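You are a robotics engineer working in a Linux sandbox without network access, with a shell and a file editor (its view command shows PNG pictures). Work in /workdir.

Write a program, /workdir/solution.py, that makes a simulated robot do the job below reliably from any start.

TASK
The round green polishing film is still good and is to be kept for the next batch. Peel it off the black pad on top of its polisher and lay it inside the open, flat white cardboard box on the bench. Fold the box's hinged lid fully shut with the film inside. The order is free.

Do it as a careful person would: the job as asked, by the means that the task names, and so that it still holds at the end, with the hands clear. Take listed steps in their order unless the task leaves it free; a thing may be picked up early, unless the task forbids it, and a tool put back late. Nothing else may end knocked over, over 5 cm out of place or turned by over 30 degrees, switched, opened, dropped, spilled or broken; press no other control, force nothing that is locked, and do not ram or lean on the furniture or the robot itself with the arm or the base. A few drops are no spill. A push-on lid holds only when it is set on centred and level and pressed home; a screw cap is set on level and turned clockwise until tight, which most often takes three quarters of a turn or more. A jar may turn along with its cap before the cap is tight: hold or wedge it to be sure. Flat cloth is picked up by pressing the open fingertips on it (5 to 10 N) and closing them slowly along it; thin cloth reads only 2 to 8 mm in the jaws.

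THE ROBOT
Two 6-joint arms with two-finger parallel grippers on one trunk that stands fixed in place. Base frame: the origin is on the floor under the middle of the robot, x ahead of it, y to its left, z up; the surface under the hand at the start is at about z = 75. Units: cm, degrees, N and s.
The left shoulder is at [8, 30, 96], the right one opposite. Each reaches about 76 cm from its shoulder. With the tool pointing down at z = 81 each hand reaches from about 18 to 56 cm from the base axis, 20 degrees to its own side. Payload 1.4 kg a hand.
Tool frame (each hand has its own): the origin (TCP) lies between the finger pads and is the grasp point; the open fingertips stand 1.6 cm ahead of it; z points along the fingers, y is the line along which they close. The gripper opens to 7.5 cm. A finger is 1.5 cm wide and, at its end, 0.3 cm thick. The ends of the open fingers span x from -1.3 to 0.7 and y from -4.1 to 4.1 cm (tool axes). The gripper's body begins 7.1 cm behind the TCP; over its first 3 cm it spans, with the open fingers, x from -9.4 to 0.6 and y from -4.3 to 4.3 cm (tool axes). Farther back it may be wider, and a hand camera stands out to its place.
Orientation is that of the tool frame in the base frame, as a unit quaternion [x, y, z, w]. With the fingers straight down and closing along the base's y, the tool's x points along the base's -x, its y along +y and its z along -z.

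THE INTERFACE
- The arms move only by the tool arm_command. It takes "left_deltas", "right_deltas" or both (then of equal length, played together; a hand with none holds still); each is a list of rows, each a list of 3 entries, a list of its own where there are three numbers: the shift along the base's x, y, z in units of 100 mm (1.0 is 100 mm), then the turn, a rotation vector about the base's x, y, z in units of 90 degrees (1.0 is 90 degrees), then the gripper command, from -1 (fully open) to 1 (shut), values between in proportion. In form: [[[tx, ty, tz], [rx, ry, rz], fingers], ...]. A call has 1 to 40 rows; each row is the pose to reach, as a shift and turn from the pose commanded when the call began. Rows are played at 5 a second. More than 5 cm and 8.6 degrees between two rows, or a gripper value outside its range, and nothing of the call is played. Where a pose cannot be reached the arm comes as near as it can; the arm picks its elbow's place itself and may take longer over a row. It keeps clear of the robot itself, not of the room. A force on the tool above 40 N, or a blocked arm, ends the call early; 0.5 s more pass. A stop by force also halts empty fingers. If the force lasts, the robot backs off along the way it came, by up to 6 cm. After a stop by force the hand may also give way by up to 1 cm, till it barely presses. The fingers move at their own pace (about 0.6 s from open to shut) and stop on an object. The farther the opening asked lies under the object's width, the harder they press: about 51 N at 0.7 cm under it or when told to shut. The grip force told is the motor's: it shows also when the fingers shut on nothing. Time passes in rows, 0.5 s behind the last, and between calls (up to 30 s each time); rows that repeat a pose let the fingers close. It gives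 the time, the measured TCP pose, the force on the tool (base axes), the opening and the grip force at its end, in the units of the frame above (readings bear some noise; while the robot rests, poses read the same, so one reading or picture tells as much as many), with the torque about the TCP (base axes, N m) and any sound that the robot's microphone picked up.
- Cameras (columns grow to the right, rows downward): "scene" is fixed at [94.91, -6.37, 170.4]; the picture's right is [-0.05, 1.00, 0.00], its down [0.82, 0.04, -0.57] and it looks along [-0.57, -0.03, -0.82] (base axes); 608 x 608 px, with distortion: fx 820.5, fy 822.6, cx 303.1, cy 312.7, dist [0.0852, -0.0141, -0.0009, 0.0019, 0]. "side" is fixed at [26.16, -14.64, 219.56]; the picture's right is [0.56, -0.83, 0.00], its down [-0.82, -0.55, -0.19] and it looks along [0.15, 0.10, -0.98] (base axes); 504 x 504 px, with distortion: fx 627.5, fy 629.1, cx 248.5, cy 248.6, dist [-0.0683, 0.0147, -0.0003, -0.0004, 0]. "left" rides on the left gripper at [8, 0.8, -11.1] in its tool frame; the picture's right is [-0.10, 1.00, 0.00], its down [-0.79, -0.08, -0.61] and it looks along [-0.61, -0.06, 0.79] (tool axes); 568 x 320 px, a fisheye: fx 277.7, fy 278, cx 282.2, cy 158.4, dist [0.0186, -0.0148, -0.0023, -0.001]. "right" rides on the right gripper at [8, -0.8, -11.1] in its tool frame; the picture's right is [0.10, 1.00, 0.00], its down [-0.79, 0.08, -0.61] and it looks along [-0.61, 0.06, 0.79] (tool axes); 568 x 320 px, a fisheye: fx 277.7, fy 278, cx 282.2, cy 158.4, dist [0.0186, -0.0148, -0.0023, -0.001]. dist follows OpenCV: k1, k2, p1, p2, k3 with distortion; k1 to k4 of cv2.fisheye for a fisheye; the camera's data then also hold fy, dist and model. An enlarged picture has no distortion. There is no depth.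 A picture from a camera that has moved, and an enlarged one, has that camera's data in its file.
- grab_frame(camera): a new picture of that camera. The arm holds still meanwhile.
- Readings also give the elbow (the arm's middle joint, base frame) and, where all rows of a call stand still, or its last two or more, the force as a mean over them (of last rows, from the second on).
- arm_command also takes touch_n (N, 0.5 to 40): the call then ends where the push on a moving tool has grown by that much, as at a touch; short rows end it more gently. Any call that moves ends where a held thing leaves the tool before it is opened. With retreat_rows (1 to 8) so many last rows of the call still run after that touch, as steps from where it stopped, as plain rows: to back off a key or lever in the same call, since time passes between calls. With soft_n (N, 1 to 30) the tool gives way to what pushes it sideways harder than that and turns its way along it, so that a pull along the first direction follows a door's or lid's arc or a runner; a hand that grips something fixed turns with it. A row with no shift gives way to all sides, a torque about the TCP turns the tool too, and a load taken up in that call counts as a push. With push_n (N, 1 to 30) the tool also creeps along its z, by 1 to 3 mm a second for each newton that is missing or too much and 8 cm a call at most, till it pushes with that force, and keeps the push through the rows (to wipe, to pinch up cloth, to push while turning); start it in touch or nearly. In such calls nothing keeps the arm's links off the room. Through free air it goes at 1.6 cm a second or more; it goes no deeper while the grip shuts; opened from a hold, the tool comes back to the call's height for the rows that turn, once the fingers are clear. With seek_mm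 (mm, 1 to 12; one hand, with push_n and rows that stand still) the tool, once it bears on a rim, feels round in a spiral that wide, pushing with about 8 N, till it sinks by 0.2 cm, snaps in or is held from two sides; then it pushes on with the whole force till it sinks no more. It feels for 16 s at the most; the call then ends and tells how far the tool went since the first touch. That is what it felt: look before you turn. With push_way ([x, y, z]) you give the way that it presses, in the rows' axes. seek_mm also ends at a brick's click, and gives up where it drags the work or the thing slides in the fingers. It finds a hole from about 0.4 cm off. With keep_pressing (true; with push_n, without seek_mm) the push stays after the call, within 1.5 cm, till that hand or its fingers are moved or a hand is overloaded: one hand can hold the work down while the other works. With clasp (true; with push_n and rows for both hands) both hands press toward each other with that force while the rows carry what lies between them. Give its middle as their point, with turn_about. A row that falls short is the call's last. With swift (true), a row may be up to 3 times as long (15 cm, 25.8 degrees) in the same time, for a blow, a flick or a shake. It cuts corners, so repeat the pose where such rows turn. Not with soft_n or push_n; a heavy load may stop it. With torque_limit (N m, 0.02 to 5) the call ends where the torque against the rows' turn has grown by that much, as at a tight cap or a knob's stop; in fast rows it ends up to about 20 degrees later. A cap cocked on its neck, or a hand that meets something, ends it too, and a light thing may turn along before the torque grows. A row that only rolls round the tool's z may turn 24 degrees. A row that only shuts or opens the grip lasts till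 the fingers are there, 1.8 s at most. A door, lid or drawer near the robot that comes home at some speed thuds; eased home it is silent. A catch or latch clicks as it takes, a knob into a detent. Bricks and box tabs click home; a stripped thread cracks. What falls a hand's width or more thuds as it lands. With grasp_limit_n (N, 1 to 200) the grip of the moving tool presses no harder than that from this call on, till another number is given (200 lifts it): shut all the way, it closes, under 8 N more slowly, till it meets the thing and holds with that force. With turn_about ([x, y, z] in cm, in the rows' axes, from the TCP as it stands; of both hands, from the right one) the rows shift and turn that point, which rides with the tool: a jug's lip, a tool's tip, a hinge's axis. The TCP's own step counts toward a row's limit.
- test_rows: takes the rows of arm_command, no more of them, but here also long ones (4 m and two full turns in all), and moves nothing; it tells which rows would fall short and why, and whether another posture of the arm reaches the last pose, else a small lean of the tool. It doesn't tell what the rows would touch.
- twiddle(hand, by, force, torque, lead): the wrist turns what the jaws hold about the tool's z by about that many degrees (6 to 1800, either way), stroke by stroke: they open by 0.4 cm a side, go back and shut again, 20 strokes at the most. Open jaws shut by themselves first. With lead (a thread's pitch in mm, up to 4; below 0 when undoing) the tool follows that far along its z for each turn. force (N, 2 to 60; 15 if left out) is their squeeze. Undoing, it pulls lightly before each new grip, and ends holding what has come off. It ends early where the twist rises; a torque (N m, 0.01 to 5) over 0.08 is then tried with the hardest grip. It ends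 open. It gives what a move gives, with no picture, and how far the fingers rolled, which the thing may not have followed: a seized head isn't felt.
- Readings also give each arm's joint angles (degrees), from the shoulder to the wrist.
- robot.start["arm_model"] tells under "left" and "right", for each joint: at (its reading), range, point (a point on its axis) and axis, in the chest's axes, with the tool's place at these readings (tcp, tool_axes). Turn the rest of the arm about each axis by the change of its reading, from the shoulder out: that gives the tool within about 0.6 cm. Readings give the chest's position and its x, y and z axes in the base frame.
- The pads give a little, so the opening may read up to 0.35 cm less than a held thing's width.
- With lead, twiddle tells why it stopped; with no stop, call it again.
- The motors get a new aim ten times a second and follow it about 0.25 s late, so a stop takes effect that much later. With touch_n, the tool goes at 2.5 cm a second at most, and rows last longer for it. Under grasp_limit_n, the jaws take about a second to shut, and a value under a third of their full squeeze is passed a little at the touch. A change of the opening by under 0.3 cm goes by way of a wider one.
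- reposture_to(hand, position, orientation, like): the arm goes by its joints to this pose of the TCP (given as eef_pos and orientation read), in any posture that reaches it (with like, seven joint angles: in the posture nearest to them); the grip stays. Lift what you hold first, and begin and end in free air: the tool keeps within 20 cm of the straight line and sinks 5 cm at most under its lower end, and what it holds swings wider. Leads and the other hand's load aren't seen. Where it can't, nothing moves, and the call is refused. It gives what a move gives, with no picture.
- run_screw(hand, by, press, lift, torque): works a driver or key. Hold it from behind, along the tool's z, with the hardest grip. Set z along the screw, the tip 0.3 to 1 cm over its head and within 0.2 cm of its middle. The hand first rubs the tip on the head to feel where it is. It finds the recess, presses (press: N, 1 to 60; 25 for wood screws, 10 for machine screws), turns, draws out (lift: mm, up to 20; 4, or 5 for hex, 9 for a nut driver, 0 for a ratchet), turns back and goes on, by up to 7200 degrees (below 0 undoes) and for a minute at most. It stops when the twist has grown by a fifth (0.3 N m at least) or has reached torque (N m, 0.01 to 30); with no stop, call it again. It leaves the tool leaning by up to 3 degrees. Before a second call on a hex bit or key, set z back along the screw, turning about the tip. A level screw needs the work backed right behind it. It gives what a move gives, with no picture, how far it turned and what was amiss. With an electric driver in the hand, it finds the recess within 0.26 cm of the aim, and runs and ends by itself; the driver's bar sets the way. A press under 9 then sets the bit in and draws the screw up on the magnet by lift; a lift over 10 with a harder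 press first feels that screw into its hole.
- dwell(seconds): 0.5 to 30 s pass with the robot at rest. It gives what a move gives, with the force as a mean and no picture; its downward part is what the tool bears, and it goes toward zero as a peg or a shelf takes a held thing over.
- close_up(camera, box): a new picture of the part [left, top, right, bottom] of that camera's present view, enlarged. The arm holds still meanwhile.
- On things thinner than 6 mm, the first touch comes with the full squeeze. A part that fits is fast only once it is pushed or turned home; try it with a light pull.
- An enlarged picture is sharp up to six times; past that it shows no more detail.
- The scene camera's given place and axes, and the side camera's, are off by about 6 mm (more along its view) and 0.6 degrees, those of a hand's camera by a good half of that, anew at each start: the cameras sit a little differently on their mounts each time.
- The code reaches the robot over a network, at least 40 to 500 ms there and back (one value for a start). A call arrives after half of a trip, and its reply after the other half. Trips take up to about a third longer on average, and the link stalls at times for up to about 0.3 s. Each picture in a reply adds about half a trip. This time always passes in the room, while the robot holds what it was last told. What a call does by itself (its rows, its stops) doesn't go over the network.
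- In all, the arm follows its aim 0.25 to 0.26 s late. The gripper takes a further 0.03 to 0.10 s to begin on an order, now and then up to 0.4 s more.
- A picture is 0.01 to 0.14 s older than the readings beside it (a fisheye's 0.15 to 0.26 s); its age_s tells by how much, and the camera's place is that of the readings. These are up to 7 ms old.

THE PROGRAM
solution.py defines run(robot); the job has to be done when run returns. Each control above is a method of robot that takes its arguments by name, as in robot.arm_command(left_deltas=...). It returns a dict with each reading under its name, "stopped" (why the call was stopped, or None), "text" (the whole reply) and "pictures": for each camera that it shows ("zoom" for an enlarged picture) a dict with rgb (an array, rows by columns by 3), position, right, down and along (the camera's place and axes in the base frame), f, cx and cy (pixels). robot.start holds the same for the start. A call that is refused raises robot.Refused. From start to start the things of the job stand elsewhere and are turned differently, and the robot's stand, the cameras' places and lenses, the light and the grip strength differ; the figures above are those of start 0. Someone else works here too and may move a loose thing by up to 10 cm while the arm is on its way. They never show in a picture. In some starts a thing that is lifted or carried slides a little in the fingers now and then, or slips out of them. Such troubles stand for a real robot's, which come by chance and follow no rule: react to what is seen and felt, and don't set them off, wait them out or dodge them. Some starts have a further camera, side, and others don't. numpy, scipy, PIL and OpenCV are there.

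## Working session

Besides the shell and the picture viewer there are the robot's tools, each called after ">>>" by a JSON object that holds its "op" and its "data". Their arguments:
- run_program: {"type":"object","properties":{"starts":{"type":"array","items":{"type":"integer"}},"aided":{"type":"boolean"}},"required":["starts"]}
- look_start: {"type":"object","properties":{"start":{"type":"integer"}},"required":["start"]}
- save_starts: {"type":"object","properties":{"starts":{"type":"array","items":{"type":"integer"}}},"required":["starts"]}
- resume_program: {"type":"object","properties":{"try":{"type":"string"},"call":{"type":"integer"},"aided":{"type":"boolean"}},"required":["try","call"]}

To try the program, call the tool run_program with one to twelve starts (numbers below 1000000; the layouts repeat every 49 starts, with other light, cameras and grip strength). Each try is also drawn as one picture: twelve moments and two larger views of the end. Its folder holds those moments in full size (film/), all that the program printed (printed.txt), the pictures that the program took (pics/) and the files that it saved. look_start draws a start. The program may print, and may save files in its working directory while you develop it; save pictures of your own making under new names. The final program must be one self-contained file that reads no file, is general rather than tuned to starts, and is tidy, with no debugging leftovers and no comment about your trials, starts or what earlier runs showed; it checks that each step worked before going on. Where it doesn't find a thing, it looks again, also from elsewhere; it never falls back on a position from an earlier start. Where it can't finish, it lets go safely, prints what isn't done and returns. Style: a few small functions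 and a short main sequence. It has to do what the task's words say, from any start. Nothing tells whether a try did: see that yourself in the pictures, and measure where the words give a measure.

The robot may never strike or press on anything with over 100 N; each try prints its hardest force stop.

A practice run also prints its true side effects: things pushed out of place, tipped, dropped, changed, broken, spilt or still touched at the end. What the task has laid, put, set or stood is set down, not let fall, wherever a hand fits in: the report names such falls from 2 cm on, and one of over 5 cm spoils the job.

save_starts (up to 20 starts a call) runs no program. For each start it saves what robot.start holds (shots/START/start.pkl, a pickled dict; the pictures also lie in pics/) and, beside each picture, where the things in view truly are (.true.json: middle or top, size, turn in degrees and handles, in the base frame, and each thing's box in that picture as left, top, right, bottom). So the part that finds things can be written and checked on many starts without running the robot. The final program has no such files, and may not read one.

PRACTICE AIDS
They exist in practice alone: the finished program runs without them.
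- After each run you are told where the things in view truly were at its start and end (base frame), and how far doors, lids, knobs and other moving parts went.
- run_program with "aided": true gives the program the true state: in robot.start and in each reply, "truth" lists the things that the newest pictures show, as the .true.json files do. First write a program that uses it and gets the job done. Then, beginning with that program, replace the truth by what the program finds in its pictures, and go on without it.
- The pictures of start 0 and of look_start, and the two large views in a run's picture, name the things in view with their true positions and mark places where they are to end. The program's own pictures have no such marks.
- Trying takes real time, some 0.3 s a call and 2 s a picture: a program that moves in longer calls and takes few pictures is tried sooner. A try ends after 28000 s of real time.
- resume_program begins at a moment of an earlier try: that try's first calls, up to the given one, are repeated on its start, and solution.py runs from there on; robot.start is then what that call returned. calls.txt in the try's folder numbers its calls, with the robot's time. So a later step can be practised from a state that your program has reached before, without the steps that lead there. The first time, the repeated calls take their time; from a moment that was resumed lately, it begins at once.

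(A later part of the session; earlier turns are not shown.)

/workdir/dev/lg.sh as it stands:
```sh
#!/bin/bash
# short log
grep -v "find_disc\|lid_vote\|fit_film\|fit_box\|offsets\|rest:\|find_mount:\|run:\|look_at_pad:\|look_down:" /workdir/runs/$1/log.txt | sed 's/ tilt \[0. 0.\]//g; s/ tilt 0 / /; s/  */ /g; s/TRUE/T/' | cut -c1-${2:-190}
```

>>> {"op": "run_program", "data": {"starts": [0,5,15,47,16,34,28,40], "aided": true}}

```text
start 0: the program ran to its end; ended at 267 s after 110 calls; force stops 0; side effects: none; picture: runs/025_start0/film.png
truly, at the start (base frame, cm): polishing film middle [71.8, -6.9, 101.9]; lapping film box middle [44.7, -15.1, 75.7], turned -11.0 degrees; film box lid middle [46.7, -4.2, 82.3], turned to 125.0 degrees (shut 0.0, open 125.0); start key middle [55.4, 36.2, 87.0], slid to -0.0 (shut 0.0, open 0.1); waste water tub middle [51.0, -38.5, 80.0], turned -90.0 degrees; mains switch middle [53.4, 33.4, 78.5], turned to 12.0 degrees (shut -12.0, open 12.0); clear key middle [55.4, 38.4, 87.0], slid to -0.0 (shut 0.0, open 0.1); short-tailed cable coil middle [37.4, 42.3, 76.1], turned -90.0 degrees; down key middle [55.4, 42.9, 87.0], slid to -0.0 (shut 0.0, open 0.1); up key middle [55.4, 45.1, 87.0], slid to -0.0 (shut 0.0, open 0.1); mains switch middle [53.9, -15.2, 78.5], turned to 12.0 degrees (shut -12.0, open 12.0); mode key middle [55.4, 47.4, 87.0], slid to -0.0 (shut 0.0, open 0.1); start key middle [55.9, -12.5, 87.0], slid to -0.0 (shut 0.0, open 0.1); bottle cap middle [56.3, 11.7, 90.2], turned -70.0 degrees; masking tape roll middle [59.4, 22.3, 76.0], turned -60.0 degrees; front right clamp lever middle [59.7, 32.4, 104.3], turned to 112.0 degrees (shut 0.0, open 115.0)
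truly, at the end (base frame, cm): polishing film middle [45.1, -15.0, 75.4]; lapping film box middle [44.7, -15.2, 75.7], turned -10.0 degrees; film box lid middle [44.7, -15.3, 76.5], turned to -0.0 degrees (shut 0.0, open 125.0); front left clamp lever middle [61.4, 3.6, 104.3], turned to 0.0 degrees (shut 0.0, open 115.0); mode key middle [56.1, -1.3, 87.0], slid to -0.0 (shut 0.0, open 0.1); bottle cap middle [56.3, 11.7, 90.2], turned -70.0 degrees; up key middle [56.0, -3.5, 87.0], slid to -0.0 (shut 0.0, open 0.1); down key middle [56.0, -5.8, 87.0], slid to -0.0 (shut 0.0, open 0.1); jog key middle [56.0, -8.0, 87.0], slid to -0.0 (shut 0.0, open 0.1); clear key middle [55.9, -10.3, 87.0], slid to -0.0 (shut 0.0, open 0.1); start key middle [55.9, -12.5, 87.0], slid to -0.0 (shut 0.0, open 0.1); front right clamp lever middle [61.9, -17.9, 104.3], turned to 0.0 degrees (shut 0.0, open 115.0); water bottle middle [56.3, 11.7, 82.8], turned -70.0 degrees; rubber polishing pad middle [71.7, -7.0, 101.6], turned -90.0 degrees; platen middle [71.8, -6.9, 100.8], turned to -0.0 degrees (shut 0.0, open 360.0); mains switch middle [53.9, -15.2, 78.5], turned to 12.0 degrees (shut -12.0, open 12.0)
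truly, parts that move: film box lid turns from 0 (shut) to 125 (open) degrees: 125 at the start, -0 to 125 on the way, -0 at the end; start key slides from 0 (shut) to 1 (open) mm: -0 at the start, -0 to -0 on the way, -0 at the end; mains switch turns from -12 (shut) to 12 (open) degrees: 12 at the start, 12 to 12 on the way, 12 at the end; clear key slides from 0 (shut) to 1 (open) mm: -0 at the start, -0 to -0 on the way, -0 at the end; down key slides from 0 (shut) to 1 (open) mm: -0 at the start, -0 to -0 on the way, -0 at the end; up key slides from 0 (shut) to 1 (open) mm: -0 at the start, -0 to -0 on the way, -0 at the end; mains switch turns from -12 (shut) to 12 (open) degrees: 12 at the start, 12 to 12 on the way, 12 at the end; mode key slides from 0 (shut) to 1 (open) mm: -0 at the start, -0 to -0 on the way, -0 at the end
Done: the film lies in the box and the lid is shut.

start 5: the program ran to its end; ended at 274 s after 112 calls; force stops 0; side effects: none; picture: runs/025_start5/film.png
truly, at the start (base frame, cm): polishing film middle [71.8, 3.1, 101.9]; lapping film box middle [42.7, -2.3, 75.7], turned 178.0 degrees; film box lid middle [42.3, -13.4, 82.3], turned to 125.0 degrees (shut 0.0, open 125.0); waste water tub middle [51.0, -28.5, 80.0], turned -90.0 degrees; bottle cap middle [56.3, 21.7, 90.2], turned -70.0 degrees; water bottle middle [56.3, 21.7, 82.8], turned -70.0 degrees; mains switch middle [53.4, 43.4, 78.5], turned to 12.0 degrees (shut -12.0, open 12.0); start key middle [55.4, 46.2, 87.0], slid to -0.0 (shut 0.0, open 0.1); masking tape roll middle [59.4, 32.3, 76.0], turned -60.0 degrees; clear key middle [55.4, 48.4, 87.0], slid to -0.0 (shut 0.0, open 0.1); short-tailed cable coil middle [37.4, 52.3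, 76.1], turned -90.0 degrees; jog key middle [55.4, 50.6, 87.0], slid to -0.0 (shut 0.0, open 0.1); mode key middle [56.1, 8.7, 87.0], slid to -0.0 (shut 0.0, open 0.1); down key middle [55.4, 52.9, 87.0], slid to -0.0 (shut 0.0, open 0.1); front right clamp lever middle [59.7, 42.4, 104.3], turned to 112.0 degrees (shut 0.0, open 115.0); bottle cap middle [66.0, -40.5, 90.2], turned -70.0 degrees
truly, at the end (base frame, cm): polishing film middle [43.0, -2.3, 75.4]; lapping film box middle [42.7, -2.3, 75.7], turned 178.0 degrees; film box lid middle [42.7, -2.2, 76.5], turned to -0.0 degrees (shut 0.0, open 125.0); front right clamp lever middle [61.9, -7.9, 104.3], turned to 0.0 degrees (shut 0.0, open 115.0); start key middle [55.9, -2.5, 87.0], slid to -0.0 (shut 0.0, open 0.1); clear key middle [55.9, -0.3, 87.0], slid to -0.0 (shut 0.0, open 0.1); jog key middle [56.0, 2.0, 87.0], slid to -0.0 (shut 0.0, open 0.1); down key middle [56.0, 4.2, 87.0], slid to -0.0 (shut 0.0, open 0.1); up key middle [56.0, 6.5, 87.0], slid to -0.0 (shut 0.0, open 0.1); mains switch middle [53.9, -5.2, 78.5], turned to 12.0 degrees (shut -12.0, open 12.0); mode key middle [56.1, 8.7, 87.0], slid to -0.0 (shut 0.0, open 0.1); front left clamp lever middle [61.4, 13.6, 104.3], turned to 0.0 degrees (shut 0.0, open 115.0); rubber polishing pad middle [71.8, 3.1, 101.6], turned -90.0 degrees; platen middle [71.8, 3.1, 100.8], turned to -0.0 degrees (shut 0.0, open 360.0); second fibre polisher middle [68.6, 2.8, 91.2], turned -91.0 degrees; waste water tub middle [51.0, -28.5, 80.0], turned -90.0 degrees
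truly, parts that move: film box lid turns from 0 (shut) to 125 (open) degrees: 125 at the start, -0 to 125 on the way, -0 at the end; mains switch turns from -12 (shut) to 12 (open) degrees: 12 at the start, 12 to 12 on the way, 12 at the end; start key slides from 0 (shut) to 1 (open) mm: -0 at the start, -0 to -0 on the way, -0 at the end; clear key slides from 0 (shut) to 1 (open) mm: -0 at the start, -0 to -0 on the way, -0 at the end; jog key slides from 0 (shut) to 1 (open) mm: -0 at the start, -0 to -0 on the way, -0 at the end; mode key slides from 0 (shut) to 1 (open) mm: -0 at the start, -0 to -0 on the way, -0 at the end; down key slides from 0 (shut) to 1 (open) mm: -0 at the start, -0 to -0 on the way, -0 at the end; front right clamp lever turns from 0 (shut) to 115 (open) degrees: 112 at the start, 0 to 112 on the way, 0 at the end
Done: the film lies in the box and the lid is shut.

start 15: the program ran to its end; ended at 264 s after 107 calls; force stops 0; side effects: none; picture: runs/025_start15/film.png
truly, at the start (base frame, cm): polishing film middle [71.8, -1.9, 101.9]; lapping film box middle [42.8, -10.0, 75.7], turned -27.0 degrees; film box lid middle [47.9, -0.2, 82.3], turned to 124.8 degrees (shut 0.0, open 125.0); waste water tub middle [51.0, -33.5, 80.0], turned -90.0 degrees; mains switch middle [53.4, 38.4, 78.5], turned to 12.0 degrees (shut -12.0, open 12.0); bottle cap middle [56.3, 16.7, 90.2], turned -70.0 degrees; short-tailed cable coil middle [37.4, 47.3, 76.1], turned -90.0 degrees; water bottle middle [56.3, 16.7, 82.8], turned -70.0 degrees; masking tape roll middle [59.4, 27.3, 76.0], turned -60.0 degrees; down key middle [55.4, 47.9, 87.0], slid to -0.0 (shut 0.0, open 0.1); up key middle [55.4, 50.1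, 87.0], slid to -0.0 (shut 0.0, open 0.1); mains switch middle [53.9, -10.2, 78.5], turned to 12.0 degrees (shut -12.0, open 12.0); front right clamp lever middle [59.7, 37.4, 104.3], turned to 112.0 degrees (shut 0.0, open 115.0); mode key middle [55.4, 52.4, 87.0], slid to -0.0 (shut 0.0, open 0.1); start key middle [55.9, -7.5, 87.0], slid to -0.0 (shut 0.0, open 0.1); clear key middle [55.9, -5.3, 87.0], slid to -0.0 (shut 0.0, open 0.1)
truly, at the end (base frame, cm): polishing film middle [43.0, -12.8, 75.4]; lapping film box middle [42.6, -12.8, 75.7], turned -20.0 degrees; film box lid middle [42.6, -12.9, 76.5], turned to -0.0 degrees (shut 0.0, open 125.0); front left clamp lever middle [61.4, 8.6, 104.3], turned to 0.0 degrees (shut 0.0, open 115.0); mode key middle [56.1, 3.7, 87.0], slid to -0.0 (shut 0.0, open 0.1); up key middle [56.0, 1.5, 87.0], slid to -0.0 (shut 0.0, open 0.1); down key middle [56.0, -0.8, 87.0], slid to -0.0 (shut 0.0, open 0.1); jog key middle [56.0, -3.0, 87.0], slid to -0.0 (shut 0.0, open 0.1); clear key middle [55.9, -5.3, 87.0], slid to -0.0 (shut 0.0, open 0.1); bottle cap middle [56.3, 16.7, 90.2], turned -70.0 degrees; start key middle [55.9, -7.5, 87.0], slid to -0.0 (shut 0.0, open 0.1); front right clamp lever middle [61.9, -12.9, 104.3], turned to 0.0 degrees (shut 0.0, open 115.0); water bottle middle [56.3, 16.7, 82.8], turned -70.0 degrees; rubber polishing pad middle [71.8, -2.0, 101.6], turned -90.0 degrees; platen middle [71.8, -1.9, 100.8], turned to -0.0 degrees (shut 0.0, open 360.0); mains switch middle [53.9, -10.2, 78.5], turned to 12.0 degrees (shut -12.0, open 12.0)
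truly, parts that move: film box lid turns from 0 (shut) to 125 (open) degrees: 124.8 at the start, -0 to 125 on the way, -0 at the end; mains switch turns from -12 (shut) to 12 (open) degrees: 12 at the start, 12 to 12 on the way, 12 at the end; down key slides from 0 (shut) to 1 (open) mm: -0 at the start, -0 to -0 on the way, -0 at the end; up key slides from 0 (shut) to 1 (open) mm: -0 at the start, -0 to -0 on the way, -0 at the end; mains switch turns from -12 (shut) to 12 (open) degrees: 12 at the start, 12 to 12 on the way, 12 at the end; front right clamp lever turns from 0 (shut) to 115 (open) degrees: 112 at the start, 0 to 112 on the way, 0 at the end; mode key slides from 0 (shut) to 1 (open) mm: -0 at the start, -0 to -0 on the way, -0 at the end; start key slides from 0 (shut) to 1 (open) mm: -0 at the start, -0 to -0 on the way, -0 at the end
Done: the film lies in the box and the lid is shut.

start 47: the program ran to its end; ended at 196 s after 103 calls; force stops 0; side effects: none; picture: runs/025_start47/film.png
truly, at the start (base frame, cm): polishing film middle [61.8, 3.1, 101.9]; lapping film box middle [31.9, -3.3, 75.7], turned -157.0 degrees; film box lid middle [36.2, -13.5, 82.3], turned to 125.0 degrees (shut 0.0, open 125.0); waste water tub middle [41.0, -28.5, 80.0], turned -90.0 degrees; bottle cap middle [46.3, 21.7, 90.2], turned -70.0 degrees; water bottle middle [46.3, 21.7, 82.8], turned -70.0 degrees; masking tape roll middle [49.4, 32.3, 76.0], turned -60.0 degrees; start key middle [45.4, 46.2, 87.0], slid to -0.0 (shut 0.0, open 0.1); mains switch middle [43.4, 43.4, 78.5], turned to 12.0 degrees (shut -12.0, open 12.0); clear key middle [45.4, 48.4, 87.0], slid to -0.0 (shut 0.0, open 0.1); water bottle middle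 [56.0, -40.5, 82.8], turned -70.0 degrees; jog key middle [45.4, 50.6, 87.0], slid to -0.0 (shut 0.0, open 0.1); front right clamp lever middle [49.7, 42.4, 104.3], turned to 112.0 degrees (shut 0.0, open 115.0); mode key middle [46.1, 8.7, 87.0], slid to -0.0 (shut 0.0, open 0.1); down key middle [45.4, 52.9, 87.0], slid to -0.0 (shut 0.0, open 0.1); up key middle [46.0, 6.5, 87.0], slid to -0.0 (shut 0.0, open 0.1)
truly, at the end (base frame, cm): polishing film middle [31.1, 0.1, 75.4]; lapping film box middle [30.8, 0.3, 75.7], turned -158.0 degrees; film box lid middle [30.7, 0.4, 76.5], turned to -0.0 degrees (shut 0.0, open 125.0); front right clamp lever middle [51.9, -7.9, 104.3], turned to 0.0 degrees (shut 0.0, open 115.0); start key middle [45.9, -2.5, 87.0], slid to -0.0 (shut 0.0, open 0.1); clear key middle [45.9, -0.3, 87.0], slid to -0.0 (shut 0.0, open 0.1); jog key middle [46.0, 2.0, 87.0], slid to -0.0 (shut 0.0, open 0.1); down key middle [46.0, 4.2, 87.0], slid to -0.0 (shut 0.0, open 0.1); up key middle [46.0, 6.5, 87.0], slid to -0.0 (shut 0.0, open 0.1); mode key middle [46.1, 8.7, 87.0], slid to -0.0 (shut 0.0, open 0.1); front left clamp lever middle [51.4, 13.6, 104.3], turned to 0.0 degrees (shut 0.0, open 115.0); rubber polishing pad middle [61.8, 3.1, 101.6], turned -90.0 degrees; platen middle [61.8, 3.1, 100.8], turned to -0.0 degrees (shut 0.0, open 360.0); mains switch middle [43.9, -5.2, 78.5], turned to 12.0 degrees (shut -12.0, open 12.0); front right clamp lever middle [49.7, 42.4, 104.3], turned to 112.0 degrees (shut 0.0, open 115.0); bottle cap middle [46.3, 21.7, 90.2], turned -70.0 degrees
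truly, parts that move: film box lid turns from 0 (shut) to 125 (open) degrees: 125 at the start, -0 to 125 on the way, -0 at the end; start key slides from 0 (shut) to 1 (open) mm: -0 at the start, -0 to -0 on the way, -0 at the end; mains switch turns from -12 (shut) to 12 (open) degrees: 12 at the start, 12 to 12 on the way, 12 at the end; clear key slides from 0 (shut) to 1 (open) mm: -0 at the start, -0 to -0 on the way, -0 at the end; jog key slides from 0 (shut) to 1 (open) mm: -0 at the start, -0 to -0 on the way, -0 at the end; front right clamp lever turns from 0 (shut) to 115 (open) degrees: 112 at the start, 0 to 112 on the way, 112 at the end; mode key slides from 0 (shut) to 1 (open) mm: -0 at the start, -0 to -0 on the way, -0 at the end; down key slides from 0 (shut) to 1 (open) mm: -0 at the start, -0 to -0 on the way, -0 at the end
Done: the film lies in the box and the lid is shut.

start 16: the program ran to its end; ended at 258 s after 122 calls; force stops 0; side effects: none; picture: runs/025_start16/film.png
truly, at the start (base frame, cm): polishing film middle [76.9, 24.6, 101.9]; lapping film box middle [54.0, 3.7, 75.7], turned 141.0 degrees; film box lid middle [47.0, -4.9, 82.3], turned to 125.0 degrees (shut 0.0, open 125.0); bottle cap middle [52.8, 26.9, 90.2], turned -25.0 degrees; start key middle [34.8, 43.5, 87.0], slid to -0.0 (shut 0.0, open 0.1); mains switch middle [35.4, 40.2, 78.5], turned to 12.0 degrees (shut -12.0, open 12.0); water bottle middle [52.8, 26.9, 82.8], turned -25.0 degrees; masking tape roll middle [47.4, 36.6, 76.0], turned -15.0 degrees; clear key middle [33.2, 45.1, 87.0], slid to -0.0 (shut 0.0, open 0.1); jog key middle [31.6, 46.7, 87.0], slid to -0.0 (shut 0.0, open 0.1); down key middle [30.1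, 48.3, 87.0], slid to -0.0 (shut 0.0, open 0.1); front right clamp lever middle [40.5, 43.9, 104.3], turned to 112.0 degrees (shut 0.0, open 115.0); mode key middle [26.9, 51.4, 87.0], slid to -0.0 (shut 0.0, open 0.1); mode key middle [61.8, 17.5, 87.0], slid to -0.0 (shut 0.0, open 0.1); short-tailed cable coil middle [17.7, 35.1, 76.1], turned -45.0 degrees; rubber polishing pad middle [60.2, 45.6, 81.5], turned -48.0 degrees
truly, at the end (base frame, cm): polishing film middle [54.5, 3.6, 75.4]; lapping film box middle [54.1, 3.7, 75.7], turned 141.0 degrees; film box lid middle [54.2, 3.8, 76.5], turned to -0.0 degrees (shut 0.0, open 125.0); front right clamp lever middle [40.5, 43.9, 104.3], turned to 112.0 degrees (shut 0.0, open 115.0); start key middle [34.8, 43.5, 87.0], slid to -0.0 (shut 0.0, open 0.1); clear key middle [33.2, 45.1, 87.0], slid to -0.0 (shut 0.0, open 0.1); jog key middle [31.6, 46.7, 87.0], slid to -0.0 (shut 0.0, open 0.1); down key middle [30.1, 48.3, 87.0], slid to -0.0 (shut 0.0, open 0.1); front left clamp lever middle [28.3, 56.7, 104.3], turned to 115.0 degrees (shut 0.0, open 115.0); mode key middle [26.9, 51.4, 87.0], slid to -0.0 (shut 0.0, open 0.1); short-tailed cable coil middle [17.7, 35.1, 76.1], turned -45.0 degrees; bottle cap middle [52.8, 26.9, 90.2], turned -25.0 degrees; polishing film middle [41.9, 58.8, 101.9]; rubber polishing pad middle [41.9, 58.8, 101.6], turned -45.0 degrees; platen middle [41.9, 58.8, 100.8], turned to 0.0 degrees (shut 0.0, open 360.0); cable tail middle [22.4, 51.2, 77.2]
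truly, parts that move: film box lid turns from 0 (shut) to 125 (open) degrees: 125 at the start, -0 to 125 on the way, -0 at the end; start key slides from 0 (shut) to 1 (open) mm: -0 at the start, -0 to -0 on the way, -0 at the end; mains switch turns from -12 (shut) to 12 (open) degrees: 12 at the start, 12 to 12 on the way, 12 at the end; clear key slides from 0 (shut) to 1 (open) mm: -0 at the start, -0 to -0 on the way, -0 at the end; jog key slides from 0 (shut) to 1 (open) mm: -0 at the start, -0 to -0 on the way, -0 at the end; down key slides from 0 (shut) to 1 (open) mm: -0 at the start, -0 to -0 on the way, -0 at the end; front right clamp lever turns from 0 (shut) to 115 (open) degrees: 112 at the start, 0 to 112 on the way, 112 at the end; mode key slides from 0 (shut) to 1 (open) mm: -0 at the start, -0 to -0 on the way, -0 at the end
Done: the film lies in the box and the lid is shut.

start 34: the program ran to its end; ended at 212 s after 101 calls; force stops 0; side effects: none; picture: runs/025_start34/film.png
truly, at the start (base frame, cm): polishing film middle [71.8, -6.9, 101.9]; lapping film box middle [43.7, -5.2, 75.7], turned 0.0 degrees; film box lid middle [43.6, 5.9, 82.3], turned to 125.0 degrees (shut 0.0, open 125.0); start key middle [55.4, 36.2, 87.0], slid to -0.0 (shut 0.0, open 0.1); waste water tub middle [51.0, -38.5, 80.0], turned -90.0 degrees; mains switch middle [53.4, 33.4, 78.5], turned to 12.0 degrees (shut -12.0, open 12.0); short-tailed cable coil middle [37.4, 42.3, 76.1], turned -90.0 degrees; down key middle [55.4, 42.9, 87.0], slid to -0.0 (shut 0.0, open 0.1); up key middle [55.4, 45.1, 87.0], slid to -0.0 (shut 0.0, open 0.1); mains switch middle [53.9, -15.2, 78.5], turned to 12.0 degrees (shut -12.0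, open 12.0); mode key middle [55.4, 47.4, 87.0], slid to -0.0 (shut 0.0, open 0.1); start key middle [55.9, -12.5, 87.0], slid to -0.0 (shut 0.0, open 0.1); masking tape roll middle [59.4, 22.3, 76.0], turned -60.0 degrees; bottle cap middle [56.3, 11.7, 90.2], turned -70.0 degrees; front right clamp lever middle [59.7, 32.4, 104.3], turned to 112.0 degrees (shut 0.0, open 115.0); water bottle middle [56.3, 11.7, 82.8], turned -70.0 degrees
truly, at the end (base frame, cm): polishing film middle [44.0, -4.9, 75.5]; lapping film box middle [43.6, -5.2, 75.7], turned 0.0 degrees; film box lid middle [43.6, -5.3, 76.5], turned to -0.0 degrees (shut 0.0, open 125.0); front left clamp lever middle [61.4, 3.6, 104.3], turned to 0.0 degrees (shut 0.0, open 115.0); bottle cap middle [56.3, 11.7, 90.2], turned -70.0 degrees; mode key middle [56.1, -1.3, 87.0], slid to -0.0 (shut 0.0, open 0.1); up key middle [56.0, -3.5, 87.0], slid to -0.0 (shut 0.0, open 0.1); down key middle [56.0, -5.8, 87.0], slid to -0.0 (shut 0.0, open 0.1); jog key middle [56.0, -8.0, 87.0], slid to -0.0 (shut 0.0, open 0.1); water bottle middle [56.3, 11.7, 82.8], turned -70.0 degrees; clear key middle [55.9, -10.3, 87.0], slid to -0.0 (shut 0.0, open 0.1); start key middle [55.9, -12.5, 87.0], slid to -0.0 (shut 0.0, open 0.1); front right clamp lever middle [61.9, -17.9, 104.3], turned to 0.0 degrees (shut 0.0, open 115.0); front right clamp lever middle [59.7, 32.4, 104.3], turned to 112.0 degrees (shut 0.0, open 115.0); rubber polishing pad middle [71.8, -6.9, 101.6], turned -90.0 degrees; platen middle [71.8, -6.9, 100.8], turned to -0.0 degrees (shut 0.0, open 360.0)
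truly, parts that move: film box lid turns from 0 (shut) to 125 (open) degrees: 125 at the start, -0 to 125 on the way, -0 at the end; start key slides from 0 (shut) to 1 (open) mm: -0 at the start, -0 to -0 on the way, -0 at the end; mains switch turns from -12 (shut) to 12 (open) degrees: 12 at the start, 12 to 12 on the way, 12 at the end; down key slides from 0 (shut) to 1 (open) mm: -0 at the start, -0 to -0 on the way, -0 at the end; up key slides from 0 (shut) to 1 (open) mm: -0 at the start, -0 to -0 on the way, -0 at the end; mains switch turns from -12 (shut) to 12 (open) degrees: 12 at the start, 12 to 12 on the way, 12 at the end; mode key slides from 0 (shut) to 1 (open) mm: -0 at the start, -0 to -0 on the way, -0 at the end; front right clamp lever turns from 0 (shut) to 115 (open) degrees: 112 at the start, 0 to 112 on the way, 0 at the end
Done: the film lies in the box and the lid is shut.

start 28: the program ran to its end; ended at 215 s after 99 calls; force stops 0; side effects: none; picture: runs/025_start28/film.png
truly, at the start (base frame, cm): polishing film middle [71.8, 3.1, 101.9]; lapping film box middle [42.3, 12.4, 75.7], turned 4.0 degrees; film box lid middle [41.5, 23.4, 82.3], turned to 125.0 degrees (shut 0.0, open 125.0); waste water tub middle [51.0, -28.5, 80.0], turned -90.0 degrees; short-tailed cable coil middle [37.4, 52.3, 76.1], turned -90.0 degrees; bottle cap middle [56.3, 21.7, 90.2], turned -70.0 degrees; water bottle middle [56.3, 21.7, 82.8], turned -70.0 degrees; mains switch middle [53.4, 43.4, 78.5], turned to 12.0 degrees (shut -12.0, open 12.0); bottle cap middle [66.0, -40.5, 90.2], turned -70.0 degrees; water bottle middle [66.0, -40.5, 82.8], turned -70.0 degrees; start key middle [55.4, 46.2, 87.0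], slid to -0.0 (shut 0.0, open 0.1); mains switch middle [53.9, -5.2, 78.5], turned to 12.0 degrees (shut -12.0, open 12.0); clear key middle [55.4, 48.4, 87.0], slid to -0.0 (shut 0.0, open 0.1); masking tape roll middle [59.4, 32.3, 76.0], turned -60.0 degrees; start key middle [55.9, -2.5, 87.0], slid to -0.0 (shut 0.0, open 0.1); jog key middle [55.4, 50.6, 87.0], slid to -0.0 (shut 0.0, open 0.1)
truly, at the end (base frame, cm): polishing film middle [42.6, 12.4, 75.4]; lapping film box middle [42.3, 12.4, 75.7], turned 4.0 degrees; film box lid middle [42.3, 12.3, 76.5], turned to -0.0 degrees (shut 0.0, open 125.0); front left clamp lever middle [61.4, 13.6, 104.3], turned to 0.0 degrees (shut 0.0, open 115.0); bottle cap middle [56.3, 21.7, 90.2], turned -70.0 degrees; mode key middle [56.1, 8.7, 87.0], slid to -0.0 (shut 0.0, open 0.1); up key middle [56.0, 6.5, 87.0], slid to -0.0 (shut 0.0, open 0.1); water bottle middle [56.3, 21.7, 82.8], turned -70.0 degrees; down key middle [56.0, 4.2, 87.0], slid to -0.0 (shut 0.0, open 0.1); jog key middle [56.0, 2.0, 87.0], slid to -0.0 (shut 0.0, open 0.1); front right clamp lever middle [59.7, 42.4, 104.3], turned to 112.0 degrees (shut 0.0, open 115.0); clear key middle [55.9, -0.3, 87.0], slid to -0.0 (shut 0.0, open 0.1); start key middle [55.9, -2.5, 87.0], slid to -0.0 (shut 0.0, open 0.1); rubber polishing pad middle [71.8, 3.1, 101.6], turned -90.0 degrees; platen middle [71.8, 3.1, 100.8], turned to -0.0 degrees (shut 0.0, open 360.0); front right clamp lever middle [61.9, -7.9, 104.3], turned to 0.0 degrees (shut 0.0, open 115.0)
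truly, parts that move: film box lid turns from 0 (shut) to 125 (open) degrees: 125 at the start, -0 to 125 on the way, -0 at the end; mains switch turns from -12 (shut) to 12 (open) degrees: 12 at the start, 12 to 12 on the way, 12 at the end; start key slides from 0 (shut) to 1 (open) mm: -0 at the start, -0 to -0 on the way, -0 at the end; mains switch turns from -12 (shut) to 12 (open) degrees: 12 at the start, 12 to 12 on the way, 12 at the end; clear key slides from 0 (shut) to 1 (open) mm: -0 at the start, -0 to -0 on the way, -0 at the end; jog key slides from 0 (shut) to 1 (open) mm: -0 at the start, -0 to -0 on the way, -0 at the end; mains switch turns from -12 (shut) to 12 (open) degrees: 12 at the start, 12 to 12 on the way, 12 at the end; front right clamp lever turns from 0 (shut) to 115 (open) degrees: 0 at the start, 0 to 112 on the way, 112 at the end
Done: the film lies in the box and the lid is shut.

start 40: the program ran to its end; ended at 225 s after 97 calls; force stops 0; side effects: none; picture: runs/025_start40/film.png
truly, at the start (base frame, cm): polishing film middle [71.8, -6.9, 101.9]; lapping film box middle [41.2, 2.2, 75.7], turned 179.0 degrees; film box lid middle [41.0, -8.9, 82.3], turned to 125.0 degrees (shut 0.0, open 125.0); start key middle [55.4, 36.2, 87.0], slid to -0.0 (shut 0.0, open 0.1); mains switch middle [53.4, 33.4, 78.5], turned to 12.0 degrees (shut -12.0, open 12.0); waste water tub middle [51.0, -38.5, 80.0], turned -90.0 degrees; short-tailed cable coil middle [37.4, 42.3, 76.1], turned -90.0 degrees; clear key middle [55.4, 38.4, 87.0], slid to -0.0 (shut 0.0, open 0.1); jog key middle [55.4, 40.6, 87.0], slid to -0.0 (shut 0.0, open 0.1); down key middle [55.4, 42.9, 87.0], slid to -0.0 (shut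 0.0, open 0.1); mains switch middle [53.9, -15.2, 78.5], turned to 12.0 degrees (shut -12.0, open 12.0); mode key middle [55.4, 47.4, 87.0], slid to -0.0 (shut 0.0, open 0.1); start key middle [55.9, -12.5, 87.0], slid to -0.0 (shut 0.0, open 0.1); masking tape roll middle [59.4, 22.3, 76.0], turned -60.0 degrees; bottle cap middle [56.3, 11.7, 90.2], turned -70.0 degrees; clear key middle [55.9, -10.3, 87.0], slid to -0.0 (shut 0.0, open 0.1)
truly, at the end (base frame, cm): polishing film middle [41.6, 2.6, 75.5]; lapping film box middle [41.2, 2.3, 75.7], turned 179.0 degrees; film box lid middle [41.2, 2.4, 76.5], turned to -0.0 degrees (shut 0.0, open 125.0); front left clamp lever middle [61.4, 3.6, 104.3], turned to 0.0 degrees (shut 0.0, open 115.0); jog key middle [56.0, -8.0, 87.0], slid to -0.0 (shut 0.0, open 0.1); down key middle [56.0, -5.8, 87.0], slid to -0.0 (shut 0.0, open 0.1); clear key middle [55.9, -10.3, 87.0], slid to -0.0 (shut 0.0, open 0.1); front right clamp lever middle [61.9, -17.9, 104.3], turned to 0.0 degrees (shut 0.0, open 115.0); up key middle [56.0, -3.5, 87.0], slid to -0.0 (shut 0.0, open 0.1); start key middle [55.9, -12.5, 87.0], slid to -0.0 (shut 0.0, open 0.1); mode key middle [56.1, -1.3, 87.0], slid to -0.0 (shut 0.0, open 0.1); bottle cap middle [56.3, 11.7, 90.2], turned -70.0 degrees; platen crank middle [71.1, -7.2, 100.0], turned to 0.0 degrees (shut 0.0, open 360.0); rubber polishing pad middle [71.8, -6.9, 101.6], turned -90.0 degrees; platen middle [71.8, -6.9, 100.8], turned to -0.0 degrees (shut 0.0, open 360.0); mains switch middle [53.9, -15.2, 78.5], turned to 12.0 degrees (shut -12.0, open 12.0)
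truly, parts that move: film box lid turns from 0 (shut) to 125 (open) degrees: 125 at the start, -0 to 125 on the way, -0 at the end; start key slides from 0 (shut) to 1 (open) mm: -0 at the start, -0 to -0 on the way, -0 at the end; mains switch turns from -12 (shut) to 12 (open) degrees: 12 at the start, 12 to 12 on the way, 12 at the end; clear key slides from 0 (shut) to 1 (open) mm: -0 at the start, -0 to -0 on the way, -0 at the end; jog key slides from 0 (shut) to 1 (open) mm: -0 at the start, -0 to -0 on the way, -0 at the end; down key slides from 0 (shut) to 1 (open) mm: -0 at the start, -0 to -0 on the way, -0 at the end; mains switch turns from -12 (shut) to 12 (open) degrees: 12 at the start, 12 to 12 on the way, 12 at the end; mode key slides from 0 (shut) to 1 (open) mm: -0 at the start, -0 to -0 on the way, -0 at the end
Done: the film lies in the box and the lid is shut.
```

```bash
python3 /workdir/dev/sum.py 025; /workdir/dev/lg.sh 025_start15 | tail -32; /workdir/dev/lg.sh 025_start47 | tail -32
```

```text
025_start0 rl Done: the film lies in the box and the lid is shut. | sights 5 boxclear 0.5 8 off ['[ 0.34 -0.34  0.  ]'] lid [('[1.7 1. ]', '0.81')] cl (1.9, 'fold_lid') plans ['3.1/3.4/t72', '8.7/2.2/t72', '10.6/2.8/t30', '5.4/3.1/t35'] box [((44.7, -15.1), '-11.0'), ((44.7, -15.2), '-10.0')] film [45.1, -15.0, 75.4] top 75.6  lid -0.0 inbox [ 0.27 -0.36 -0.3 ] 
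025_start15 rl Done: the film lies in the box and the lid is shut. | sights 5 boxclear 0.59 8 off ['[ 0.21 -0.37  0.  ]'] lid [('[ 0.8 -0.6]', '0.78')] cl (1.7, 'peel_film') plans ['3.3/3.3/t77', '8.0/2.2/t72', '9.8/3.1/t30', '4.0/3.4/t25'] box [((42.8, -10.0), '-27.0'), ((42.6, -12.8), '-20.0')] film [43.0, -12.8, 75.4] top 75.8  lid -0.0 inbox [ 0.14 -0.38 -0.3 ] 
025_start16 lr Done: the film lies in the box and the lid is shut. | sights 5 boxclear 0.55 10 off ['[-0.12  0.37  0.  ]'] lid [('[-0.7  0.9]', '0.66')] cl (0.4, 'peel_film') plans ['3.3/2.3/t77', '4.7/1.7/t66', '6.1/2.6/t40', '4.1/3.7/t35'] box [((54.0, 3.7), '141.0'), ((54.1, 3.7), '141.0')] film [41.9, 58.8, 101.9] top 101.9  lid -0.0 
025_start28 l Done: the film lies in the box and the lid is shut. | sights 5 boxclear 0.55 8 off ['[ 0.02 -0.37  0.  ]'] lid [('[-0.1  0.9]', '0.79')] cl (1.7, 'peel_film') plans ['3.2/3.4/t72', '9.9/2.3/t72', '11.6/3.3/t30', '3.9/4.1/t25'] box [((42.3, 12.4), '4.0'), ((42.3, 12.4), '4.0')] film [42.6, 12.4, 75.4] top 75.6  lid -0.0 inbox [-0.03 -0.3  -0.3 ] 
025_start34 rl Done: the film lies in the box and the lid is shut. | sights 4 boxclear 0.58 8 off ['[ 0.38 -0.33  0.  ]'] lid [('[-0.7 -0.8]', '0.74')] cl (1.6, 'peel_film') plans ['3.4/2.9/t72', '7.6/1.9/t72', '10.8/3.2/t30', '3.9/3.9/t25'] box [((43.7, -5.2), '0.0'), ((43.6, -5.2), '0.0')] film [44.0, -4.9, 75.5] top 75.9  lid -0.0 inbox [ 0.3 -0.4 -0.2] 
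025_start40 r Done: the film lies in the box and the lid is shut. | sights 4 boxclear 0.49 8 off ['[-0.28  0.42  0.  ]'] lid [('[-0.3 -1.5]', '0.72')] cl (1.6, 'peel_film') plans ['2.9/2.9/t72', '8.7/1.7/t72', '6.5/3.3/t30', '5.3/3.9/t25'] box [((41.2, 2.2), '179.0'), ((41.2, 2.3), '179.0')] film [41.6, 2.6, 75.5] top 76.1  lid -0.0 inbox [-0.31  0.4  -0.2 ] 
025_start47 lr Done: the film lies in the box and the lid is shut. | sights 4 boxclear 0.6 8 off ['[0.37 0.18 0.  ]'] lid [('[ 1.6 -1.3]', '0.73')] cl (2.1, 'peel_film') plans ['6.3/3.4/t66', '10.1/2.5/t66', '3.6/3.1/t30', '6.4/3.5/t10'] box [((31.9, -3.3), '-157.0'), ((30.8, 0.3), '-158.0')] film [31.1, 0.1, 75.4] top 75.4  lid -0.0 inbox [ 0.3  0.2 -0.3] 
025_start5 lr Done: the film lies in the box and the lid is shut. | sights 5 boxclear 0.56 8 off ['[0.08 0.32 0.  ]'] lid [('[-2.3 -1.6]', '0.75')] cl (1.5, 'peel_film') plans ['3.0/3.4/t72', '9.7/2.2/t72', '6.2/2.7/t30', '5.5/3.5/t25'] box [((42.7, -2.3), '178.0'), ((42.7, -2.3), '178.0')] film [43.0, -2.3, 75.4] top 75.6  lid -0.0 inbox [-0.01  0.3  -0.3 ] 
 #72 on_bench -> <[42.72 -8.91 75.01] yaw 63.5> T film [44.7, -10.6, 80.1] top 85.5 box [42.8, -10.0, 75.7] yaw -27.0 hinge 63 lid 124.9
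#73 lay_film:698+ r t 168.4 cmd [39.43 -8.18 81.75] lag [0.26 0.13 0.45] dR [0.1 0.1 0.6] w 0.17 F [0.8 0.5 1.4] cl 6.8 el 90
#74 lay_film:698+ r t 169.8 cmd [39.17 -8.31 81.3 ] lag [0.21 0.23 0.53] dR [ 0.2 -0.1 0.4] w 0.17 F [1.6 0.9 0.8] cl 6.4 el 95
 #76 on_bench -> <[42.71 -8.77 75.04] yaw 63.6> T film [43.6, -10.2, 77.3] top 81.5 box [42.8, -10.0, 75.7] yaw -27.0 hinge 63 lid 125.0 inbox [ 0.19 -0.8 1.6 ]
#77 lay_film:698+ r t 173.7 cmd [38.29 -7.8 78.57] lag [0.22 0.09 0.47] dR [ 0.3 -0.1 0.2] w 0.17 F [ 0.1 -0.2 3.6] cl 3.7 el 95
#78 lay_film:698+ r t 175.1 cmd [38.07 -7.89 78.1 ] lag [0.26 0.11 0.36] dR [0.2 0.2 0.3] w 0.17 F [0.5 0.7 1.5] cl 3.2 el 97
 #80 on_bench -> <[42.71 -8.71 75. ] yaw 63.5> T film [43.2, -10.0, 75.7] top 78.2 box [42.8, -10.0, 75.7] yaw -27.0 hinge 63 lid 125.0 inbox [ 0.18 -0.36 0. ]
#81 lay_film:705+ r t 178.2 cmd [38.29 -7.74 78.53] lag [ 0.03 -0.03 -0. ] dR [-0.3 0.3 0.2] w 0.17 F [-0.4 -2.3 0.3] cl 3.4 el 97
#82 let_go:684 r t 180.3 cmd [38.29 -7.74 78.53] lag [0.06 0. 0.02] dR [-0.1 0.2 0. ] w 2.25 F [ 0.4 -0.5 1.3] cl 3.1 el 97
#83 let_go:685 r t 183.1 cmd [36.57 -7.39 81.56] lag [ 0.06 0.16 -0.45] dR [0.1 0.6 0.3] w 2.25 F [ 3.1 2.7 -1.9] cl 3.4 el 97
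#84 let_go:686 r t 185.9 cmd [41.57 -8.41 87.76] lag [-0.22 -0.06 -0.76] dR [-0.8 0.3 -0.2] w 2.25 F [-0.9 -0.7 -2.1] cl 6.8 el 86
#85 let_go:687 r t 188.1 cmd [41.57 -8.41 87.76] lag [-0.17 0.01 -0.65] dR [-0.8 0.3 -0.2] w 0.0 F [ 0.3 -0.5 -2.1] cl 10.9 el 86
 #85 lay_film -> <[42.71 -8.71 75. ] yaw 63.5> T film [43.2, -10.0, 75.4] top 75.8 box [42.8, -10.0, 75.7] yaw -27.0 hinge 63 lid 125.0 inbox [ 0.18 -0.36 -0.3 ]
 #87 on_bench -> <[42.87 -9.02 75.03] yaw 63.3> T film [43.2, -10.0, 75.4] top 75.8 box [42.8, -10.0, 75.7] yaw -27.0 hinge 63 lid 125.0 inbox [ 0.18 -0.36 -0.3 ]
 #87 film_offset -> <[42.87 -9.02 75.03] yaw 63.3> [ 0.21 -0.37 0. ] T film [43.2, -10.0, 75.4] top 75.8 box [42.8, -10.0, 75.7] yaw -27.0 hinge 63 lid 125.0 inbox [ 0.18 -0.36 -0.3 ]
 #87 centre_film -> <[42.87 -9.02 75.03] yaw 63.3> T film [43.2, -10.0, 75.4] top 75.8 box [42.8, -10.0, 75.7] yaw -27.0 hinge 63 lid 125.0 inbox [ 0.18 -0.36 -0.3 ]
#88 shut_lid:793 r t 192.2 cmd [41.57 -8.41 93.75] lag [-0.06 -0.06 -0.65] dR [-1. 0.5 -0.2] w 0.0 F [-0.6 -0.5 -1.8] cl 10.9 el 77
#92 look_out:494 l t 214.7 cmd [ 35.49 9.35 113. ] lag [-0.1 0.19 0.17] dR [-0.5 0.5 0.2] w 0.02 F [0.9 0.9 1.8] cl 22.8 el 98
#94 look_out:494 l t 218.2 cmd [ 40.77 20.68 113. ] lag [ 0.15 -0.15 -0.01] dR [-0.2 0.2 0. ] w 0.02 F [ 1.1 -1.2 -0.9] cl 21.1 el 105
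 #95 fit_fingers -> <[0.38 0.14 0.26] yaw -0.0 tilt [-0. 0.]> clear 0.79 [0.79 0.79 0.81 0.78] 
 #98 on_bench -> <[43.37 -9.2 75. ] yaw 63.4> T film [43.2, -10.0, 75.4] top 75.8 box [42.8, -10.0, 75.7] yaw -27.0 hinge 63 lid 125.0 inbox [ 0.18 -0.36 -0.3 ]
 choose pen 5.02 reach 4.0 clear 3.4 heading -87 tilt 25 q [-19. 50. 45. 175. 23. 66.]
#99 fold_lid:773 l t 233.3 cmd [49.24 12.23 94.1 ] lag [-0.11 -0.05 0.25] dR [ 0. -0.7 -0.5] w 0.02 F [-11.8 2.6 -4.3] cl 3.4 el 45
#100 fold_lid:774 l t 235.7 cmd [47.79 9.33 88.2 ] lag [ 0.26 -0.09 0.7 ] dR [-0.6 -0.6 -0.2] w 0.02 F [1.1 0.7 1.5] cl 3.6 el 48
 !! None ['heard: thud']
#102 fold_lid:775 l t 250.9 cmd [ 37.34 -11.56 78.45] lag [ 0.25 -0.06 0.97] dR [-1. -0.2 -0.3] w 0.02 F [-2.4 3. 4. ] cl 3.6 el 54
#103 fold_lid:776+ l t 252.4 cmd [ 37.34 -11.56 77.92] lag [ 0.24 -0.1 1.47] dR [-1. -0.3 -0.2] w 0.02 F [-2.5 3.8 4.1] cl 3.6 el 58
#104 fold_lid:777 l t 256.6 cmd [ 37.38 -11.48 85.63] lag [-0.1 0.27 -1.17] dR [ 0.6 0.9 -0.3] w 0.02 F [ 0.7 0.3 -2.2] cl 4.1 el 50
 #104 fold_lid -> None T film [43.0, -12.8, 75.4] top 75.8 box [42.6, -12.8, 75.7] yaw -20.0 hinge 70 lid -0.0 inbox [ 0.14 -0.38 -0.3 ]
 #107 fit_shut_lid -> <[ 43.55 -12.07 76.3 ] yaw 71.1 tilt [ 0.8 -0.6]> clear 0.78 [0.73 0.86 0.76 0.76] 
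 #107 lid_is_shut -> True T film [43.0, -12.8, 75.4] top 75.8 box [42.6, -12.8, 75.7] yaw -20.0 hinge 70 lid -0.0 inbox [ 0.14 -0.38 -0.3 ]
END T film [43.0, -12.8, 75.4] top 75.8 box [42.6, -12.8, 75.7] yaw -20.0 hinge 70 lid -0.0 inbox [ 0.14 -0.38 -0.3 ]
#68 lay_film:698+ l t 116.2 cmd [30.18 -1.25 81.51] lag [0.06 0.07 0.18] dR [-0.2 -0.1 0.3] w 0.13 F [-2.2 1.8 1. ] cl 5.1 el 121
 #70 on_bench -> <[31.65 -4.28 75.05] yaw -68.2> T film [32.3, -4.1, 77.3] top 81.6 box [31.9, -3.3, 75.7] yaw -157.0 hinge -67 lid 125.0 inbox [0.89 0.06 1.6 ]
#71 lay_film:698+ l t 118.9 cmd [29.94 -0.11 78.59] lag [ 0.18 -0.12 0.44] dR [-0.1 -0.2 0.2] w 0.13 F [-1.1 -1.1 2. ] cl 3.7 el 122
#72 lay_film:698+ l t 119.8 cmd [29.76 0.01 78.15] lag [ 0.24 -0.13 0.37] dR [-0.1 -0.4 0.5] w 0.13 F [-0.4 -1.6 1.7] cl 3.2 el 126
 #74 on_bench -> <[31.56 -4.26 74.98] yaw -68.2> T film [32.3, -3.7, 75.8] top 78.5 box [31.9, -3.3, 75.7] yaw -157.0 hinge -67 lid 125.0 inbox [0.52 0.22 0.1 ]
#75 lay_film:705+ l t 121.3 cmd [29.85 -0.09 78.52] lag [0.16 0.02 0.01] dR [-0.1 -0. 0.4] w 0.13 F [-0.2 -1.8 -0.8] cl 3.6 el 125
#76 lay_film:705+ l t 122.1 cmd [29.69 -0.12 78.51] lag [0.15 0.01 0.01] dR [ 0. -0.1 0.5] w 0.13 F [ 0.8 -1.6 -0.6] cl 3.6 el 126
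#77 let_go:684 l t 124.0 cmd [29.69 -0.12 78.51] lag [0.17 0.03 0. ] dR [0. 0. 0.5] w 2.23 F [ 0.6 -1.6 -0.6] cl 3.1 el 126
#78 let_go:685 l t 126.4 cmd [29.06 1.51 81.55] lag [ 0.29 -0.14 -0.04] dR [ 0.1 -0.3 0.3] w 2.23 F [ 1.2 -2.7 -2.2] cl 3.4 el 126
#79 let_go:686 l t 128.9 cmd [31.08 -3.19 87.72] lag [ 0.07 0.05 -0.17] dR [-0.1 0.3 -0.4] w 2.23 F [-0.5 1.4 -1.9] cl 6.1 el 110
#80 let_go:687 l t 130.8 cmd [31.08 -3.19 87.72] lag [ 0.06 0.05 -0.17] dR [-0.1 0.3 -0.2] w 0.0 F [-0.5 1.4 -1.1] cl 7.1 el 110
 #80 lay_film -> <[31.56 -4.26 74.98] yaw -68.2> T film [32.2, -3.6, 75.4] top 75.4 box [31.9, -3.3, 75.7] yaw -157.0 hinge -67 lid 125.0 inbox [ 0.39 0.16 -0.3 ]
 #82 on_bench -> <[31.59 -4.32 75.01] yaw -68.3> T film [32.2, -3.6, 75.4] top 75.4 box [31.9, -3.3, 75.7] yaw -157.0 hinge -67 lid 125.0 inbox [ 0.39 0.16 -0.3 ]
 #82 film_offset -> <[31.59 -4.32 75.01] yaw -68.3> [0.37 0.18 0. ] T film [32.2, -3.6, 75.4] top 75.4 box [31.9, -3.3, 75.7] yaw -157.0 hinge -67 lid 125.0 inbox [ 0.39 0.16 -0.3 ]
 #82 centre_film -> <[31.59 -4.32 75.01] yaw -68.3> T film [32.2, -3.6, 75.4] top 75.4 box [31.9, -3.3, 75.7] yaw -157.0 hinge -67 lid 125.0 inbox [ 0.39 0.16 -0.3 ]
#83 shut_lid:793 l t 133.7 cmd [31.09 -3.19 93.72] lag [ 0.08 0.02 -0.62] dR [ 0.6 0.8 -0.2] w 0.0 F [ 0.5 0.1 -1.8] cl 7.7 el 102
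#87 look_out:494 r t 155.0 cmd [ 35.49 -9.35 113. ] lag [-0.09 -0.21 0.13] dR [ 0.3 0.4 -0.3] w 0.03 F [1.2 0.1 2.7] cl 13.6 el 98
#89 look_out:494 r t 157.8 cmd [ 40.77 -20.68 113. ] lag [ 0.14 0.02 -0.03] dR [ 0.2 0.2 -0. ] w 0.03 F [-0.7 1.9 0.9] cl 12.7 el 105
 #90 fit_fingers -> <[ 0.29 0.15 -0.08] yaw -0.2 tilt [-0.2 -0.4]> clear 0.80 [0.82 0.81 0.8 0.78] 
 #93 on_bench -> <[32.15 -3.68 75.01] yaw -69.3> T film [32.2, -3.6, 75.4] top 75.4 box [31.9, -3.3, 75.7] yaw -157.0 hinge -67 lid 125.0 inbox [ 0.39 0.16 -0.3 ]
 choose pen 5.71 reach 6.4 clear 3.5 heading 21 tilt 10 q [ 18. 85. 95. 160. -0. -93.]
#94 fold_lid:773 r t 166.8 cmd [ 39.38 -23.62 94.23] lag [-0.02 -0.04 0.22] dR [ 0.1 -0.8 -0.4] w 0.03 F [1.1 1.2 0.9] cl 5.7 el 95
#95 fold_lid:774 r t 168.8 cmd [ 38.24 -20.58 88.34] lag [ 0.14 -0.01 0.32] dR [ 0.7 -0.5 -0. ] w 0.03 F [-0.1 -0.3 3. ] cl 3.4 el 96
#97 fold_lid:775 r t 183.3 cmd [29.98 1.27 78.58] lag [0.14 0.2 0.53] dR [1.1 0. 0.3] w 0.03 F [1.1 0. 1.2] cl 3.6 el 87
 !! None ['heard: thud']
#98 fold_lid:776+ r t 185.0 cmd [29.98 1.27 77.62] lag [0.11 0.3 0.97] dR [ 1. -0. 0.3] w 0.03 F [-0.3 -0.5 4.5] cl 3.5 el 88
#99 fold_lid:776+ r t 186.1 cmd [29.98 1.27 77.09] lag [0.19 0.28 1.44] dR [ 1. -0.3 0.2] w 0.03 F [-1.1 0.3 6.4] cl 2.9 el 89
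#100 fold_lid:777 r t 190.3 cmd [30.01 1.18 85.77] lag [-0.13 -0.38 -0.81] dR [-0.5 0.6 0.2] w 0.03 F [ 0.7 0.4 -2.1] cl 3.4 el 82
 #100 fold_lid -> None T film [31.1, 0.1, 75.4] top 75.4 box [30.8, 0.3, 75.7] yaw -158.0 hinge -68 lid -0.0 inbox [ 0.3 0.2 -0.3]
 #103 fit_shut_lid -> <[31.28 -0.2 76.34] yaw -70.4 tilt [ 1.6 -1.3]> clear 0.73 [0.69 0.7 0.7 0.84] 
 #103 lid_is_shut -> True T film [31.1, 0.1, 75.4] top 75.4 box [30.8, 0.3, 75.7] yaw -158.0 hinge -68 lid -0.0 inbox [ 0.3 0.2 -0.3]
END T film [31.1, 0.1, 75.4] top 75.4 box [30.8, 0.3, 75.7] yaw -158.0 hinge -68 lid -0.0 inbox [ 0.3 0.2 -0.3]
```

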